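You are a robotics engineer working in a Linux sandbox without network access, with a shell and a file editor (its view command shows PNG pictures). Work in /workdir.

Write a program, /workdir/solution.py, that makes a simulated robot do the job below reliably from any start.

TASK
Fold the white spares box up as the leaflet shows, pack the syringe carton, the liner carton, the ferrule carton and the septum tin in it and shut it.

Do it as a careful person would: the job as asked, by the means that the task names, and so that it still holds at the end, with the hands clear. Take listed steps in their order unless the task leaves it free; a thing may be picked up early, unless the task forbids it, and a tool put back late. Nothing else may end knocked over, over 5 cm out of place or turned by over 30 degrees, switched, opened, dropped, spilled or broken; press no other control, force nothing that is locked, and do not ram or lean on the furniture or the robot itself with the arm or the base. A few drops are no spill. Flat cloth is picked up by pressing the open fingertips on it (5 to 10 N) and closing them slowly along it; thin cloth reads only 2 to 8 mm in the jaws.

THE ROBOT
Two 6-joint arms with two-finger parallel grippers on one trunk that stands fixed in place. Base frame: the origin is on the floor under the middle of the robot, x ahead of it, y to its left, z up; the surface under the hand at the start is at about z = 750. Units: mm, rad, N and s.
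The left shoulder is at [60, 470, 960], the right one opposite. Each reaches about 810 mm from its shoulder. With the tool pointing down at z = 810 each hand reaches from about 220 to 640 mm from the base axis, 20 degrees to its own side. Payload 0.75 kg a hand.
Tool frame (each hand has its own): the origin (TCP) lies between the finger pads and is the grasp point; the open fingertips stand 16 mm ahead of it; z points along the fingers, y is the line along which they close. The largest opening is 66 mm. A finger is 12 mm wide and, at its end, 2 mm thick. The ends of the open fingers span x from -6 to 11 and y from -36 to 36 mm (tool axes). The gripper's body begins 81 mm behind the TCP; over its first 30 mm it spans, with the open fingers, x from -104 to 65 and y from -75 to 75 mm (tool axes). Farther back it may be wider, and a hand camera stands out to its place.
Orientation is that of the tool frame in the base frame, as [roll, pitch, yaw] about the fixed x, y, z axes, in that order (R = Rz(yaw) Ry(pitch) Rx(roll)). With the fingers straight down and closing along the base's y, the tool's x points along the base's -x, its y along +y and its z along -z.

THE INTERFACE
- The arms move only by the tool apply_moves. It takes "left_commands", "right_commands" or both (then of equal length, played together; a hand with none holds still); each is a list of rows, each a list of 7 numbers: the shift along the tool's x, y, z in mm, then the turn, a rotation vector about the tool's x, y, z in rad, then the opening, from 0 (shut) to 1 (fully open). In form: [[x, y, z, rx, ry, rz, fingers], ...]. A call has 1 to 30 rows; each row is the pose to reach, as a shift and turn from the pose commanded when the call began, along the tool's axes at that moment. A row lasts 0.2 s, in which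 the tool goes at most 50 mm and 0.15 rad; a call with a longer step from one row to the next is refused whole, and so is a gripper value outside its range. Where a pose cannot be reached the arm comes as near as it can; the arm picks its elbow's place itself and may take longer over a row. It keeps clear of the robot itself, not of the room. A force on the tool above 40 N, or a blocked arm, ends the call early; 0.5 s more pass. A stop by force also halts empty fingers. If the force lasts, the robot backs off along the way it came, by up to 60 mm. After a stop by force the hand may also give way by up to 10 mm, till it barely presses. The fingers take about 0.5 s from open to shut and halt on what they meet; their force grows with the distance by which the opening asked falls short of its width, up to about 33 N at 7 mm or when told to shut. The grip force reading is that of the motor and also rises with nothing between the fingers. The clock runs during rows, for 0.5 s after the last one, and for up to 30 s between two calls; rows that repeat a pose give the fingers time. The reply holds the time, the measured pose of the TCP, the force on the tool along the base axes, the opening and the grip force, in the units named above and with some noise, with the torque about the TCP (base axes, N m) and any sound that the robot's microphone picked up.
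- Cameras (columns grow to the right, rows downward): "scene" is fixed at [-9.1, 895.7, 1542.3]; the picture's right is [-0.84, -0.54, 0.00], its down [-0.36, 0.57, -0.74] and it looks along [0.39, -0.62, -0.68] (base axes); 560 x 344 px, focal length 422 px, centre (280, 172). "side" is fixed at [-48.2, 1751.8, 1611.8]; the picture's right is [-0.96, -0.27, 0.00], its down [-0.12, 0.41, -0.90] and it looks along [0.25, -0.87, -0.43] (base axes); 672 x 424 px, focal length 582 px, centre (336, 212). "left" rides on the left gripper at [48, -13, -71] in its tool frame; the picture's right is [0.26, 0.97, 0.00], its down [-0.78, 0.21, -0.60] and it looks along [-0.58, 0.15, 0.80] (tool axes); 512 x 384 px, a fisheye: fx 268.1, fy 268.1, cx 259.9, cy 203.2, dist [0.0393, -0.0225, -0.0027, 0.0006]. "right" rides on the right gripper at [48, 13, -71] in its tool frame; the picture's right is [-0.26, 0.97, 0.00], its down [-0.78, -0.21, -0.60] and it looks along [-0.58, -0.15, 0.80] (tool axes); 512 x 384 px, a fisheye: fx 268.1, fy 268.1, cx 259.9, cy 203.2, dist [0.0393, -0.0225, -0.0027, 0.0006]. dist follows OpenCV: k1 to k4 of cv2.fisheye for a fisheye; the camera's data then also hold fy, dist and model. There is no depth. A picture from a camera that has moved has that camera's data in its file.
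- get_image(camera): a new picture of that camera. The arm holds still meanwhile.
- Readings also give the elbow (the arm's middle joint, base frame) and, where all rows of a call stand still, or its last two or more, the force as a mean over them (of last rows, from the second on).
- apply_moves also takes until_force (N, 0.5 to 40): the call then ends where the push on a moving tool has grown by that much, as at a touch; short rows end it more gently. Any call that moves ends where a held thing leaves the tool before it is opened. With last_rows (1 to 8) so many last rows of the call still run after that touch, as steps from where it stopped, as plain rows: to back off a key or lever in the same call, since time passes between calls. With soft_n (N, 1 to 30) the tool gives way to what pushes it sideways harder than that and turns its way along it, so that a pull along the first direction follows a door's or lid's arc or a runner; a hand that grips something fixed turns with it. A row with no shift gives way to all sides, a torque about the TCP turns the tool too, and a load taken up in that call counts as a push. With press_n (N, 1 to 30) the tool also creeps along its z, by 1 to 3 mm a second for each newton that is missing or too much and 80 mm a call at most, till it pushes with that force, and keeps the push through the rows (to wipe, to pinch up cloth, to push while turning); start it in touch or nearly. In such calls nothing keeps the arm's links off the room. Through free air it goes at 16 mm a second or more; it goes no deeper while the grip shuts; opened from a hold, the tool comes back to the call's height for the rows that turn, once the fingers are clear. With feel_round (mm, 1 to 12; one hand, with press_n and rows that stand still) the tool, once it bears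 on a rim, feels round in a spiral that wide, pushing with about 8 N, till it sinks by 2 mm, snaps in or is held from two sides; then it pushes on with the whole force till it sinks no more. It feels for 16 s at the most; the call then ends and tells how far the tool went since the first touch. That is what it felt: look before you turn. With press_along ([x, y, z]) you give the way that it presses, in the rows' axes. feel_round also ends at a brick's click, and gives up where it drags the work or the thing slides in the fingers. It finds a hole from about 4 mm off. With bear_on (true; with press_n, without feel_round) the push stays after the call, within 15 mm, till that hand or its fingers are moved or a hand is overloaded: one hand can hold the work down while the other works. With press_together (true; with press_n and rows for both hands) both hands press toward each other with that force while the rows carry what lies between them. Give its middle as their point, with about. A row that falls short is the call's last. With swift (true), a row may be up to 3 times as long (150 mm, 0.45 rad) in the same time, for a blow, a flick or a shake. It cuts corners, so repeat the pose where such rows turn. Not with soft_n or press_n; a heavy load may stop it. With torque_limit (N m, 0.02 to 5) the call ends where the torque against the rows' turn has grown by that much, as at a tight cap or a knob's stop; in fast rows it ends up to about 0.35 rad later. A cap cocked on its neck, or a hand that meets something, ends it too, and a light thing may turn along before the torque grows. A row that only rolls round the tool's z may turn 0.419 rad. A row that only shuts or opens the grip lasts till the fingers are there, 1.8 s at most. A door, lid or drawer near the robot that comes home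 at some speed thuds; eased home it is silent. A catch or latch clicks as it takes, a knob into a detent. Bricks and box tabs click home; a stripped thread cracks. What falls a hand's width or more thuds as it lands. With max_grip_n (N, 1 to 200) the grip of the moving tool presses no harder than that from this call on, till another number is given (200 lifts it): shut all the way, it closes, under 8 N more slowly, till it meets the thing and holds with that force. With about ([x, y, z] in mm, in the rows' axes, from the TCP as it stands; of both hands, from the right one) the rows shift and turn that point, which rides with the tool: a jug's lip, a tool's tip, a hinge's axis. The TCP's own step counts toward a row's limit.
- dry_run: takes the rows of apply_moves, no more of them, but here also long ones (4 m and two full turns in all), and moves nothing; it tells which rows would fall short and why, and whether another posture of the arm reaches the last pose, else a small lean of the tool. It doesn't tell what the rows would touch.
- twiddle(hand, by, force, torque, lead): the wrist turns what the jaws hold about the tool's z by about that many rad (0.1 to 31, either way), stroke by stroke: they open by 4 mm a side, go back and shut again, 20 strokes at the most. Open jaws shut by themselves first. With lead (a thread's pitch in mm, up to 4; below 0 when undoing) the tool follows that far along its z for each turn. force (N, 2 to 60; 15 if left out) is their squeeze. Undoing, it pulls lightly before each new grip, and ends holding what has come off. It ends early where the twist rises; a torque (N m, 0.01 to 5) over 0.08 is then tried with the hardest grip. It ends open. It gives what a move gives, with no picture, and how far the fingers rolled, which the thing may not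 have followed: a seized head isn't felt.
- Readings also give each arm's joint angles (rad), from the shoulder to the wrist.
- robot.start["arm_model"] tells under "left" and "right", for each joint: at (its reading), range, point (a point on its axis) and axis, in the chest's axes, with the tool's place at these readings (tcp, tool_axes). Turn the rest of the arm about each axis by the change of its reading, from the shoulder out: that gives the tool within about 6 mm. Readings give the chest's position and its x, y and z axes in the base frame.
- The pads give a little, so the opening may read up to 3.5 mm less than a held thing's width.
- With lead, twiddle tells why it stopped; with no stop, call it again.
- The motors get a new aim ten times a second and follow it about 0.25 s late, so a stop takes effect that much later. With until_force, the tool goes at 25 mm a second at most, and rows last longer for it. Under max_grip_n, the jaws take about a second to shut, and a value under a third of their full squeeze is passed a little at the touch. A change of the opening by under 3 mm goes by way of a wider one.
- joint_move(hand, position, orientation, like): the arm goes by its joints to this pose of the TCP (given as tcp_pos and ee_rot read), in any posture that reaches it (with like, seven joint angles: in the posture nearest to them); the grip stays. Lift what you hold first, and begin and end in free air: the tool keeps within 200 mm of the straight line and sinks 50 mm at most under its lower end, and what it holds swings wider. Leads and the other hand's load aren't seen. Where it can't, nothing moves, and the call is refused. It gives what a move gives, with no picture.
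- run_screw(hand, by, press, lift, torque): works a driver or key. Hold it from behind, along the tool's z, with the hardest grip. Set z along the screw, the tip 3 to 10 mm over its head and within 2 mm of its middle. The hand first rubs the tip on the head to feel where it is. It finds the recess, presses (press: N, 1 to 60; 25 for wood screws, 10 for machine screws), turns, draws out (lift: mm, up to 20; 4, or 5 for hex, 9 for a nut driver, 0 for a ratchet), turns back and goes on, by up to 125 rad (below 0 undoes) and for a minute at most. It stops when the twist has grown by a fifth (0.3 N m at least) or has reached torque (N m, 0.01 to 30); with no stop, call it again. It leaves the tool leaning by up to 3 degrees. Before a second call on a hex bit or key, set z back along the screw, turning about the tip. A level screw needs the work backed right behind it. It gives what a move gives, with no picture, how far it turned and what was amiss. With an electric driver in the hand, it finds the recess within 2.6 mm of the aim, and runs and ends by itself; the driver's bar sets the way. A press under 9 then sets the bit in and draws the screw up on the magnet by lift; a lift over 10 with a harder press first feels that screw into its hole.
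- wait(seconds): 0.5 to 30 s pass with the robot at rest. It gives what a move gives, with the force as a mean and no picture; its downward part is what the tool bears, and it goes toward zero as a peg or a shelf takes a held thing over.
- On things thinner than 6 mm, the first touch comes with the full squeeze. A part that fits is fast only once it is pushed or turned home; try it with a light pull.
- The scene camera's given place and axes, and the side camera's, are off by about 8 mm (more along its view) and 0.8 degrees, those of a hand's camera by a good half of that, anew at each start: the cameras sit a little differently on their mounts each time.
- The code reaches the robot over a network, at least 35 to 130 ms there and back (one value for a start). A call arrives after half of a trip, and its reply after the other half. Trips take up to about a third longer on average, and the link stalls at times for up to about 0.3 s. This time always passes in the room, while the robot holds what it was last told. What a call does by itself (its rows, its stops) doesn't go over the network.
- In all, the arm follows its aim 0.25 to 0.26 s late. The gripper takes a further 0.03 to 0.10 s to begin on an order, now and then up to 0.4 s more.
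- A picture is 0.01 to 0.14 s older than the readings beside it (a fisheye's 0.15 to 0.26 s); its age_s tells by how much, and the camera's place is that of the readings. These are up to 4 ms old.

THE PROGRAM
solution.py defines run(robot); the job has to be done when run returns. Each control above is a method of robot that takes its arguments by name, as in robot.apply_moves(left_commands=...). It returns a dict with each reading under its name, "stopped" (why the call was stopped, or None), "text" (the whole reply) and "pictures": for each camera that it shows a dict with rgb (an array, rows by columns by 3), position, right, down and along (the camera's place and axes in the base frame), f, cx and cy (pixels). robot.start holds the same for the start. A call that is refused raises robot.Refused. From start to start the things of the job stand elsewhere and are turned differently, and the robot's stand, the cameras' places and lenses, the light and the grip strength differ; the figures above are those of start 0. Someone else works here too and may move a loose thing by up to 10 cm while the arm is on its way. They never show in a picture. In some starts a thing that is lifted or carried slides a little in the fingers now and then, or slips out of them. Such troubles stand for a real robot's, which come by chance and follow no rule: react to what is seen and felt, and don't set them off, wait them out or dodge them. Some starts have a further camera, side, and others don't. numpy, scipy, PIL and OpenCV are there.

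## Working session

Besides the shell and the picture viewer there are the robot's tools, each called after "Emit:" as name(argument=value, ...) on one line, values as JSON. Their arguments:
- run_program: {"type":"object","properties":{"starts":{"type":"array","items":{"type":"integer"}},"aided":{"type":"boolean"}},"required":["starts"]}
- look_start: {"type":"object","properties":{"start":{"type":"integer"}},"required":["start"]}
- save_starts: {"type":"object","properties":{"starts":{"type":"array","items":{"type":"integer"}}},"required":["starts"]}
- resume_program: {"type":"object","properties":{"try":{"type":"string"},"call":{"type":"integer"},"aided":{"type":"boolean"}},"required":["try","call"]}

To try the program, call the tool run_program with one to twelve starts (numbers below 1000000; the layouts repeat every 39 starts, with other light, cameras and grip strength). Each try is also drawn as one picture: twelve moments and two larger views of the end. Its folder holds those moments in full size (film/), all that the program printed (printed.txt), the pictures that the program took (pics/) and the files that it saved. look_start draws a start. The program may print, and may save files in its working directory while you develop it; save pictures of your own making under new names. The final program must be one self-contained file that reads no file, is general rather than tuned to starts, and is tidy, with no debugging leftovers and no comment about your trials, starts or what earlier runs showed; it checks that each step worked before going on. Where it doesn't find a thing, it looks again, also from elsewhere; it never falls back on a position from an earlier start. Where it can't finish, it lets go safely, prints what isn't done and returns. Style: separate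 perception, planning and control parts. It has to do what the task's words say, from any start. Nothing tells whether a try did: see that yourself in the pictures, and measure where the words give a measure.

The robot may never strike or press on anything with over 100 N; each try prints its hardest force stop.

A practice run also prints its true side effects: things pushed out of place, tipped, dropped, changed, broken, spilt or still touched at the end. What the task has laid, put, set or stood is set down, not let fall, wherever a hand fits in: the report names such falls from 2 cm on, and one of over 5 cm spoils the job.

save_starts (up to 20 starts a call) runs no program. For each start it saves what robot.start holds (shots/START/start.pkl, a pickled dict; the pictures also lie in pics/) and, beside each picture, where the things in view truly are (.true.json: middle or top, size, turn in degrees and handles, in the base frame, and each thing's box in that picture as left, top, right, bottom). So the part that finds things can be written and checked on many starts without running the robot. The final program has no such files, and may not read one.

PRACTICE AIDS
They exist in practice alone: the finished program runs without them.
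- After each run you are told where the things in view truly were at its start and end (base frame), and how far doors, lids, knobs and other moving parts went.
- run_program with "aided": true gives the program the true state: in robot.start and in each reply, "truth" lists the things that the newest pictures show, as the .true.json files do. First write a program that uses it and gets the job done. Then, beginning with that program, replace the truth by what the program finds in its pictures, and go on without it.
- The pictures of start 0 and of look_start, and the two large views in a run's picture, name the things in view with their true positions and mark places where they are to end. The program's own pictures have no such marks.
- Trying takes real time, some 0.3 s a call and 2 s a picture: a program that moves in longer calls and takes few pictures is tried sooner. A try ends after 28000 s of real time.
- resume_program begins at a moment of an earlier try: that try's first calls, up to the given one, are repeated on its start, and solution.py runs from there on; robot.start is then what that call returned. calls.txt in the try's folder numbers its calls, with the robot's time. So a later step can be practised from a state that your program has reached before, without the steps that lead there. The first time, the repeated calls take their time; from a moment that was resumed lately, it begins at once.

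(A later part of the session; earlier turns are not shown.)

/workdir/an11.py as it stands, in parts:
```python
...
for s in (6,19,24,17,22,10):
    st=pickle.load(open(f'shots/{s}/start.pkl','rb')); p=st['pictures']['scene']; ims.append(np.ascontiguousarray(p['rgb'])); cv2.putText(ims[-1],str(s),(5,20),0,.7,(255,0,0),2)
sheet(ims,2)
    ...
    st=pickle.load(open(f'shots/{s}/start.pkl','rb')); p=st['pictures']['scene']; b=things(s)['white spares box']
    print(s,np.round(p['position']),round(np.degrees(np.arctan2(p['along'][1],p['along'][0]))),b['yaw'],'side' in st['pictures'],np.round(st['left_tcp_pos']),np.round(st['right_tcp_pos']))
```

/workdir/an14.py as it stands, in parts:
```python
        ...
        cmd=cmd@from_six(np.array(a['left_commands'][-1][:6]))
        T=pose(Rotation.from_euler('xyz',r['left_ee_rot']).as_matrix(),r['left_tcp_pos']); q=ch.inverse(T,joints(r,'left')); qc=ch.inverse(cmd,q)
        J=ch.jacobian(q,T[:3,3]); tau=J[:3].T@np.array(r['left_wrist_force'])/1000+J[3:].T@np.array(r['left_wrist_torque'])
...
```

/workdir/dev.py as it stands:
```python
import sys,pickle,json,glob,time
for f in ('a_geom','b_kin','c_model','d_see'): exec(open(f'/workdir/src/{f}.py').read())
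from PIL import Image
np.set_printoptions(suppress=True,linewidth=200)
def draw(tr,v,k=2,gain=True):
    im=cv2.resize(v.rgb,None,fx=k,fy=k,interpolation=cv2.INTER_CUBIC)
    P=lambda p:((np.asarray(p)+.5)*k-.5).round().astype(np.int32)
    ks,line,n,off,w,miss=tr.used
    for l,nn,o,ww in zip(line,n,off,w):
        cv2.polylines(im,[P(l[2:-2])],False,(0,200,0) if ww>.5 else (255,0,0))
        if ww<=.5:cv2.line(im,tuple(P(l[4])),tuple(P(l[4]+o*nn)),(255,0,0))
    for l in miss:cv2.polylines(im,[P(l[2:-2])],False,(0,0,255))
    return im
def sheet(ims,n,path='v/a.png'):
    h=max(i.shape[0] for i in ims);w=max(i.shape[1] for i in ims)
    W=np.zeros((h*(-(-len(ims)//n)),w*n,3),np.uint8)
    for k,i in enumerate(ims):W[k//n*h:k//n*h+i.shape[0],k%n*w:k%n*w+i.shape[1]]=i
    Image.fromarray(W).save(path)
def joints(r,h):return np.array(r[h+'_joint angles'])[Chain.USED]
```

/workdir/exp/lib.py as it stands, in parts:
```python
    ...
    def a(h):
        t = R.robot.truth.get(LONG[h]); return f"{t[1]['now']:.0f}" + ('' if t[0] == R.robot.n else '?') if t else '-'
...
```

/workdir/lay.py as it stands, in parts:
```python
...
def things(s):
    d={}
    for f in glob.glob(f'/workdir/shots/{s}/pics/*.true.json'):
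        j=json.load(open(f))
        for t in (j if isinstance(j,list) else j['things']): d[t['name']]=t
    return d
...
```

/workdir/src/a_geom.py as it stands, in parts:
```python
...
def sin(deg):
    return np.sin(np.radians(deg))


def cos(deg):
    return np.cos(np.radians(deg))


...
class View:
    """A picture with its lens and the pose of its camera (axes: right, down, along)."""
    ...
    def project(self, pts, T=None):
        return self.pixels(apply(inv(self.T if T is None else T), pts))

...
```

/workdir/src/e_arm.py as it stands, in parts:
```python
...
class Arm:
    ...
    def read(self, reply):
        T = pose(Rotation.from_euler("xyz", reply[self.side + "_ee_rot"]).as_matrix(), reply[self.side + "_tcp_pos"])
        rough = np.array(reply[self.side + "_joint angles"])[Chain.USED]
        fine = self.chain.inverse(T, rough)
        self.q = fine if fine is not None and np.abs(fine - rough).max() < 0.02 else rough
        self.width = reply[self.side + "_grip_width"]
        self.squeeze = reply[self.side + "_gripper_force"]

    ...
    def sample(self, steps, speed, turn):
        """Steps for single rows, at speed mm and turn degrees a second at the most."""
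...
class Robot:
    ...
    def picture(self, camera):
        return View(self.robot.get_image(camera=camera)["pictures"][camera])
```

View /workdir/v/a.png

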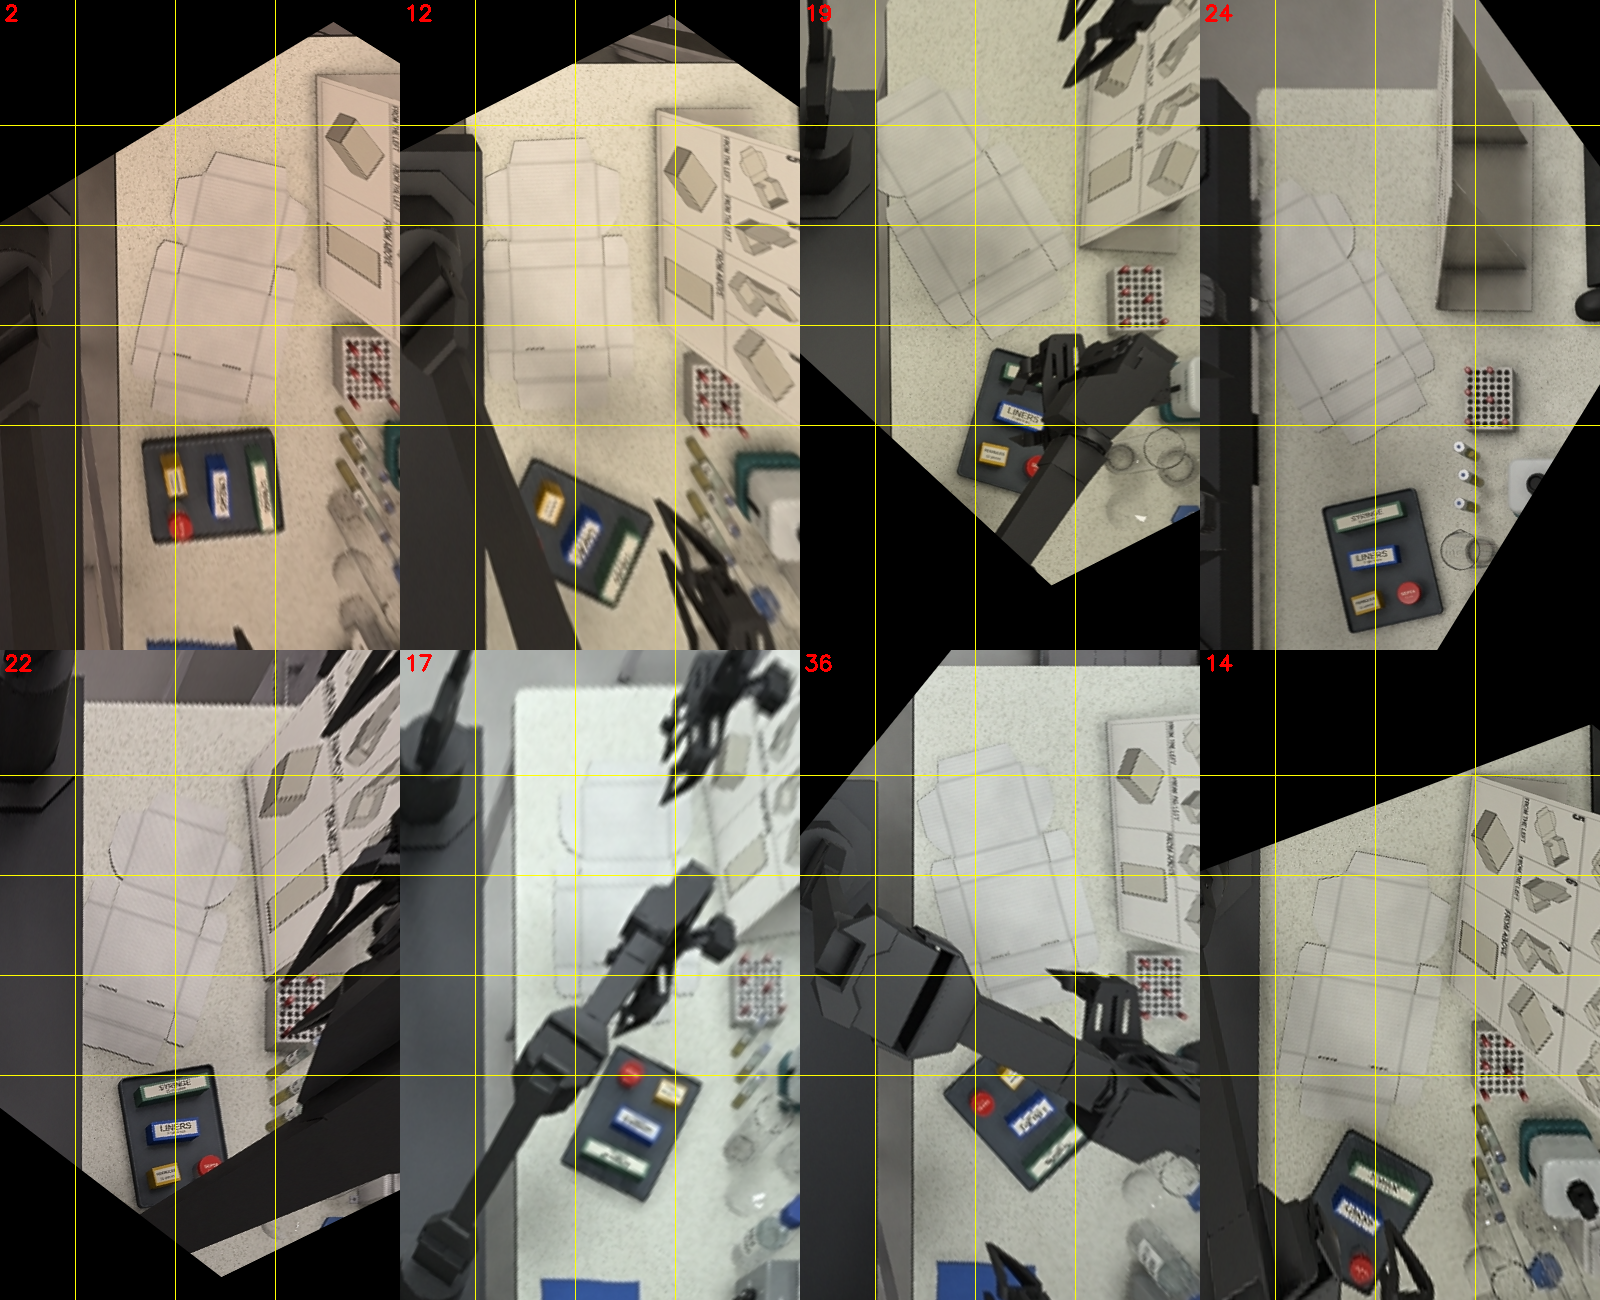

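```bash
cd /workdir; cat lay.py | head -20; python3 - <<'EOF'
from lay import things
import collections
c=collections.Counter()
for s in range(39):
    th=things(s); c.update(th.keys())
print(c)
for s in range(39):
    th=things(s); b=th['white spares box']; print(s, b['centre'][:2], round(b['yaw']), {k:(v['centre'], v.get('size')) for k,v in th.items() if 'spares' not in k and 'carton' not in k and 'tin' not in k.split() and 'tray' not in k and 'centre' in v} if s%3==0 else '')
EOF
```

```text
import json,glob,numpy as np
def things(s):
    d={}
    for f in glob.glob(f'/workdir/shots/{s}/pics/*.true.json'):
        j=json.load(open(f))
        for t in (j if isinstance(j,list) else j['things']): d[t['name']]=t
    return d
if __name__=='__main__':
  for s in range(39):
    d=things(s)
    b=d.get('white spares box');t=d.get('grey picking tray') or {'centre':[0,0],'yaw':0}
    its=[d[k]['centre'][:2] if k in d else None for k in ('syringe carton','liner carton','ferrule carton','septum tin')]
    print(s,[int(v) for v in b['centre'][:2]],int(b['yaw']),'tray',[int(v) for v in t['centre'][:2]],int(t['yaw']),'dL',int(np.hypot(b['centre'][0]-60,b['centre'][1]-470)),'dR',int(np.hypot(b['centre'][0]-60,b['centre'][1]+470)),'itemsL',max([int(np.hypot(p[0]-60,p[1]-470)) for p in its if p]),'R',max([int(np.hypot(p[0]-60,p[1]+470)) for p in its if p]))
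Counter({'white spares box': 39, 'syringe carton': 39, 'white spares box inside': 39, 'liner carton': 39, 'ferrule carton': 39, 'septum tin': 39, 'white spares box front wall': 39, 'white spares box wall top': 39, 'white spares box left front ear': 38, 'white spares box inner wall': 37, 'grey picking tray': 36, 'white spares box left side': 35, 'white spares box back wall': 28, 'white spares box left back ear': 24, 'white spares box right front ear': 24, 'white spares box right side': 23, 'headspace cap': 18, 'lab beaker': 7, 'headspace vial': 7, 'white spares box left lid wing': 5, 'cap': 4, 'vial cap': 3, 'white spares box lid': 2, 'white spares box right back ear': 2, 'watch glass': 1})
0 [412.0, 257.0] 0 {'headspace cap': ([605.0, -64.0, 821.0], [21.0, 22.0, 11.0])}
1 [455.0, 260.0] 32 
2 [460.0, 215.0] -14 
3 [389.0, 211.0] -4 {}
4 [398.0, 273.0] -10 
5 [435.0, 283.0] 15 
6 [367.0, 315.0] 31 {'headspace cap': ([605.0, 90.0, 821.0], [21.0, 22.0, 11.0]), 'headspace vial': ([605.0, -14.0, 787.0], [22.0, 22.0, 74.0]), 'lab beaker': ([615.0, -100.0, 797.0], [75.0, 71.0, 95.0])}
7 [377.0, 279.0] 0 
8 [434.0, 267.0] 9 
9 [392.0, 211.0] -6 {'cap': ([680.0, -410.0, 879.0], [47.0, 47.0, 26.0]), 'headspace cap': ([655.0, -114.0, 821.0], [21.0, 22.0, 11.0]), 'lab beaker': ([665.0, -200.0, 797.0], [75.0, 71.0, 95.0])}
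10 [393.0, 181.0] -7 
11 [451.0, 300.0] 6 
12 [348.0, 249.0] 2 {'vial cap': ([604.0, 49.0, 782.0], [12.0, 12.0, 7.0])}
13 [459.0, 167.0] 7 
14 [374.0, 104.0] -10 
15 [431.0, 269.0] -7 {}
16 [375.0, 393.0] 15 
17 [490.0, 296.0] 0 
18 [346.0, 263.0] 9 {'vial cap': ([604.0, 149.0, 782.0], [12.0, 12.0, 7.0])}
19 [396.0, 392.0] 29 
20 [379.0, 278.0] 6 
21 [472.0, 215.0] 1 {}
22 [342.0, 217.0] -17 
23 [445.0, 290.0] -1 
24 [341.0, 173.0] 29 {'headspace cap': ([605.0, -60.0, 821.0], [21.0, 22.0, 11.0]), 'vial cap': ([604.0, 57.0, 782.0], [12.0, 12.0, 7.0])}
25 [348.0, 224.0] -13 
26 [415.0, 230.0] -12 
27 [404.0, 256.0] -8 {}
28 [381.0, 252.0] 12 
29 [484.0, 197.0] 1 
30 [377.0, 207.0] -10 {'headspace cap': ([605.0, -10.0, 821.0], [21.0, 22.0, 11.0])}
31 [442.0, 306.0] 0 
32 [481.0, 277.0] 8 
33 [434.0, 235.0] 30 {'headspace cap': ([655.0, -114.0, 821.0], [21.0, 22.0, 11.0])}
34 [374.0, 211.0] -5 
35 [484.0, 242.0] 11 
36 [470.0, 337.0] 15 {}
37 [454.0, 216.0] 0 
38 [356.0, 263.0] 3 
```

```bash
cd /workdir; python3 - <<'EOF'
exec(open('dev.py').read())
import pickle
tiles=[]
for s in (2,12,19,24,17):
  row=[]
  for cam in ('left','right','side'):
    st=pickle.load(open(f'shots/{s}/start.pkl','rb'))
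    if cam not in st['pictures']: cam='scene'
    v=View(st['pictures'][cam])
    g=np.stack(np.meshgrid(np.arange(0,900,3.),np.arange(850,-450,-3.)),-1); px=v.project(np.dstack([g,np.full(g.shape[:2],752.)]))
    im=v.sample(v.rgb,px)[...,::-1].copy()
    for x in (200,400,600): cv2.line(im,(x//3,0),(x//3,650),(0,255,255),1)
    for y in (0,200,400,600): cv2.line(im,(0,(850-y)//3),(400,(850-y)//3),(0,255,255),1)
    cv2.putText(im,f'{s} {cam}',(4,20),0,.6,(0,0,255),2); row.append(im)
  tiles.append(np.vstack(row))
cv2.imwrite('v/a.png',np.hstack(tiles))
for s in range(0,39,4):
    st=pickle.load(open(f'shots/{s}/start.pkl','rb')); print(s, st['left_tcp_pos'], st['right_tcp_pos'], st['left_ee_rot'], list(st['pictures']))
EOF
```

```text
0 [358.1, 216.1, 1016.6] [344.4, -82.8, 1002.1] [3.133, -0.007, 3.14] ['scene', 'right', 'left', 'side']
4 [261.1, 127.0, 1078.8] [385.3, -161.6, 979.0] [3.131, -0.005, 3.14] ['scene', 'right', 'left', 'side']
8 [305.3, 180.2, 1080.9] [275.2, -93.5, 1054.0] [3.132, -0.007, 3.14] ['scene', 'right', 'left', 'side']
12 [393.7, 139.6, 956.8] [327.3, -133.8, 1060.3] [3.131, -0.01, 3.14] ['scene', 'right', 'left', 'side']
16 [348.0, 346.9, 1052.4] [351.7, -37.8, 956.3] [3.136, -0.007, 3.141] ['scene', 'right', 'left', 'side']
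20 [362.1, 208.8, 1008.2] [348.5, -60.3, 997.9] [3.133, -0.009, 3.14] ['scene', 'right', 'left', 'side']
24 [352.9, 30.5, 1005.6] [355.0, -221.1, 1018.1] [3.128, -0.007, 3.14] ['scene', 'right', 'left', 'side']
28 [315.1, 162.2, 1070.4] [382.2, -168.8, 989.3] [3.131, -0.007, -3.141] ['scene', 'right', 'left', 'side']
32 [365.1, 204.4, 1035.5] [275.6, -89.6, 1079.6] [3.133, -0.009, -3.141] ['scene', 'right', 'left', 'side']
36 [360.8, 327.6, 1051.2] [285.1, -53.2, 1047.4] [3.136, -0.007, 3.14] ['scene', 'right', 'left', 'side']
```

View /workdir/v/a.png

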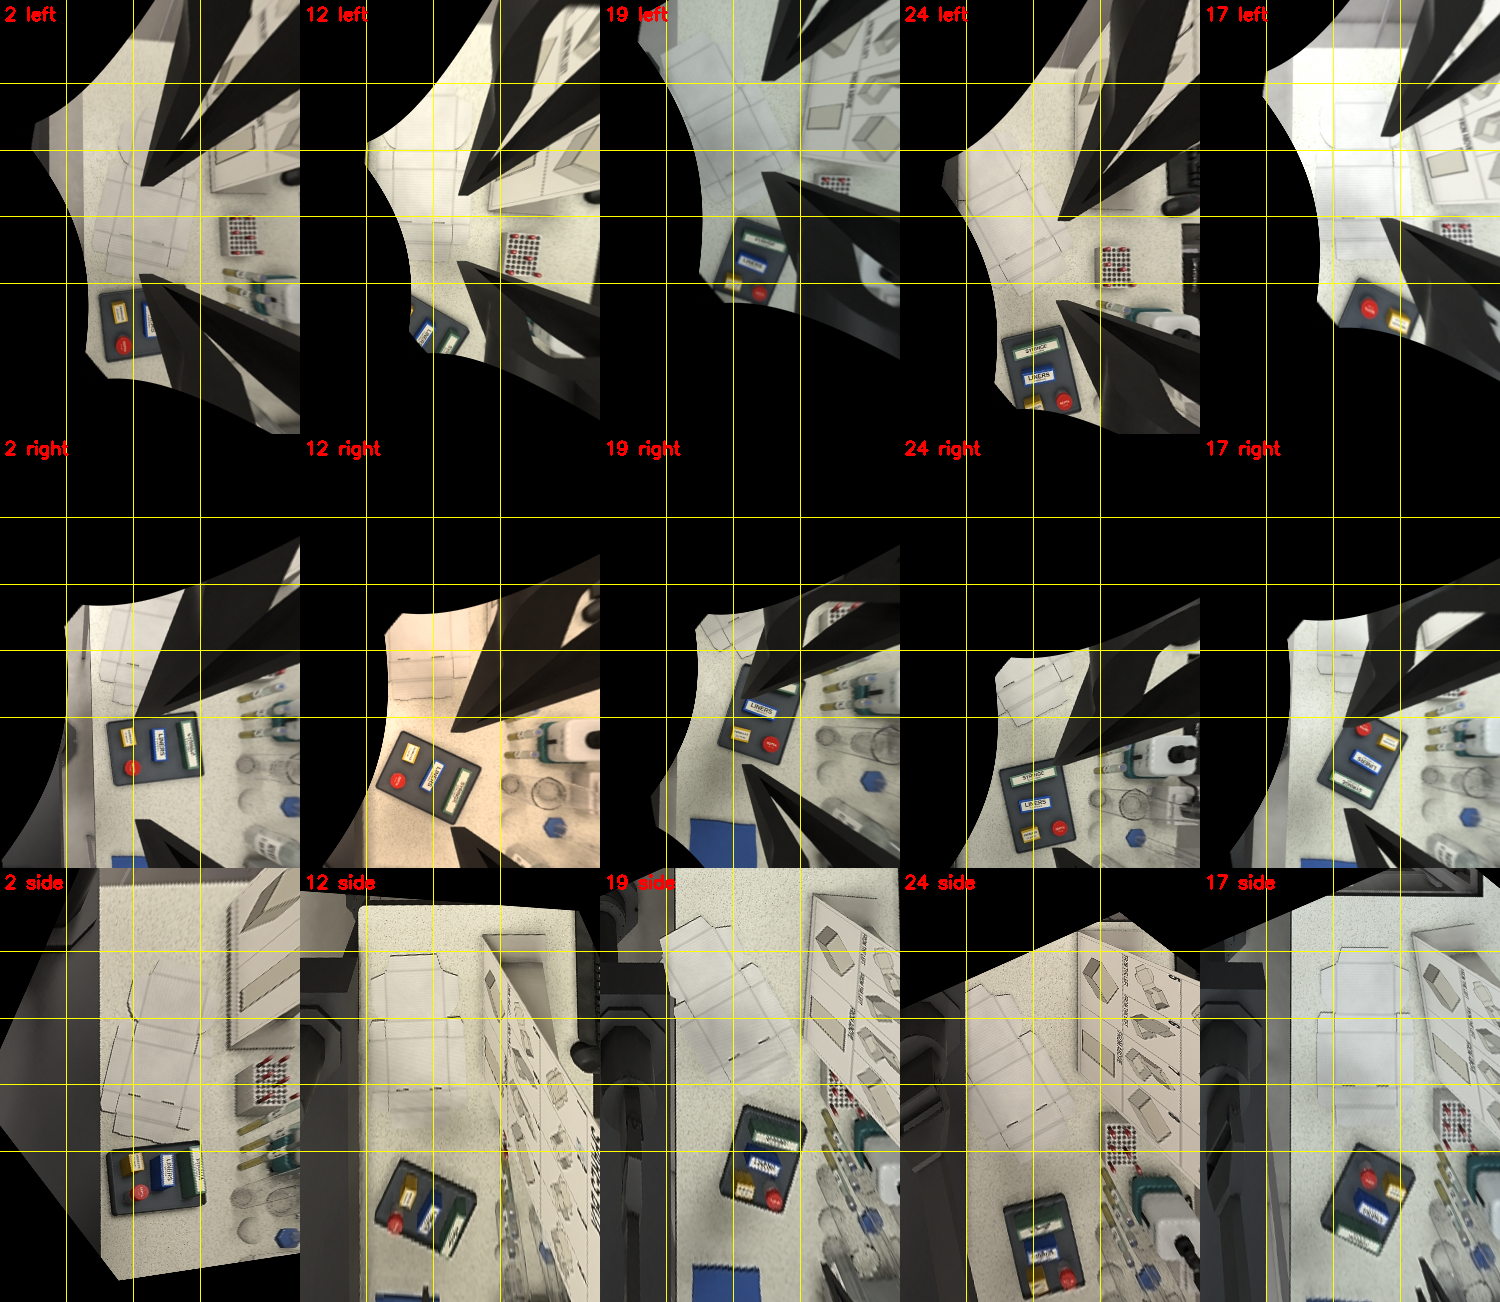

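```bash
cd /workdir; python3 - <<'EOF'
exec(open('dev.py').read())
import pickle
st=pickle.load(open(f'shots/24/start.pkl','rb')); print(st['pictures']['scene']['position'])
tiles=[]
for s,foot in ((12,552),(2,668)):
  st=pickle.load(open(f'shots/{s}/start.pkl','rb'))
  for cam in ('scene','side'):
    v=View(st['pictures'][cam]); im=cv2.resize(v.rgb[...,::-1],None,fx=1.3,fy=1.3); im=cv2.resize(im,(800,int(800*im.shape[0]/im.shape[1]))); k=800/v.width
    def line(a,b,c): cv2.line(im,*[tuple((v.project(np.array(p,float))*k).round().astype(int)) for p in (a,b)],c,1)
    for y in (200,640) if s==12 else (290,720):
        for lean,c in ((10,(255,0,0)),(20,(0,200,0)),(30,(0,0,255))): line((foot,y,750),(foot+300*sin(lean),y,750+300*cos(lean)),c)
    for x in (140,):
        line((x,-600,750),(x,700,750),(0,255,255))
    tiles.append(np.pad(im,((0,520-im.shape[0]),(0,0),(0,0))))
cv2.imwrite('v/a.png',np.vstack([np.hstack(tiles[:2]),np.hstack(tiles[2:])]))
EOF
```

```text
[ 943.5 -270.9 1582.8]
```

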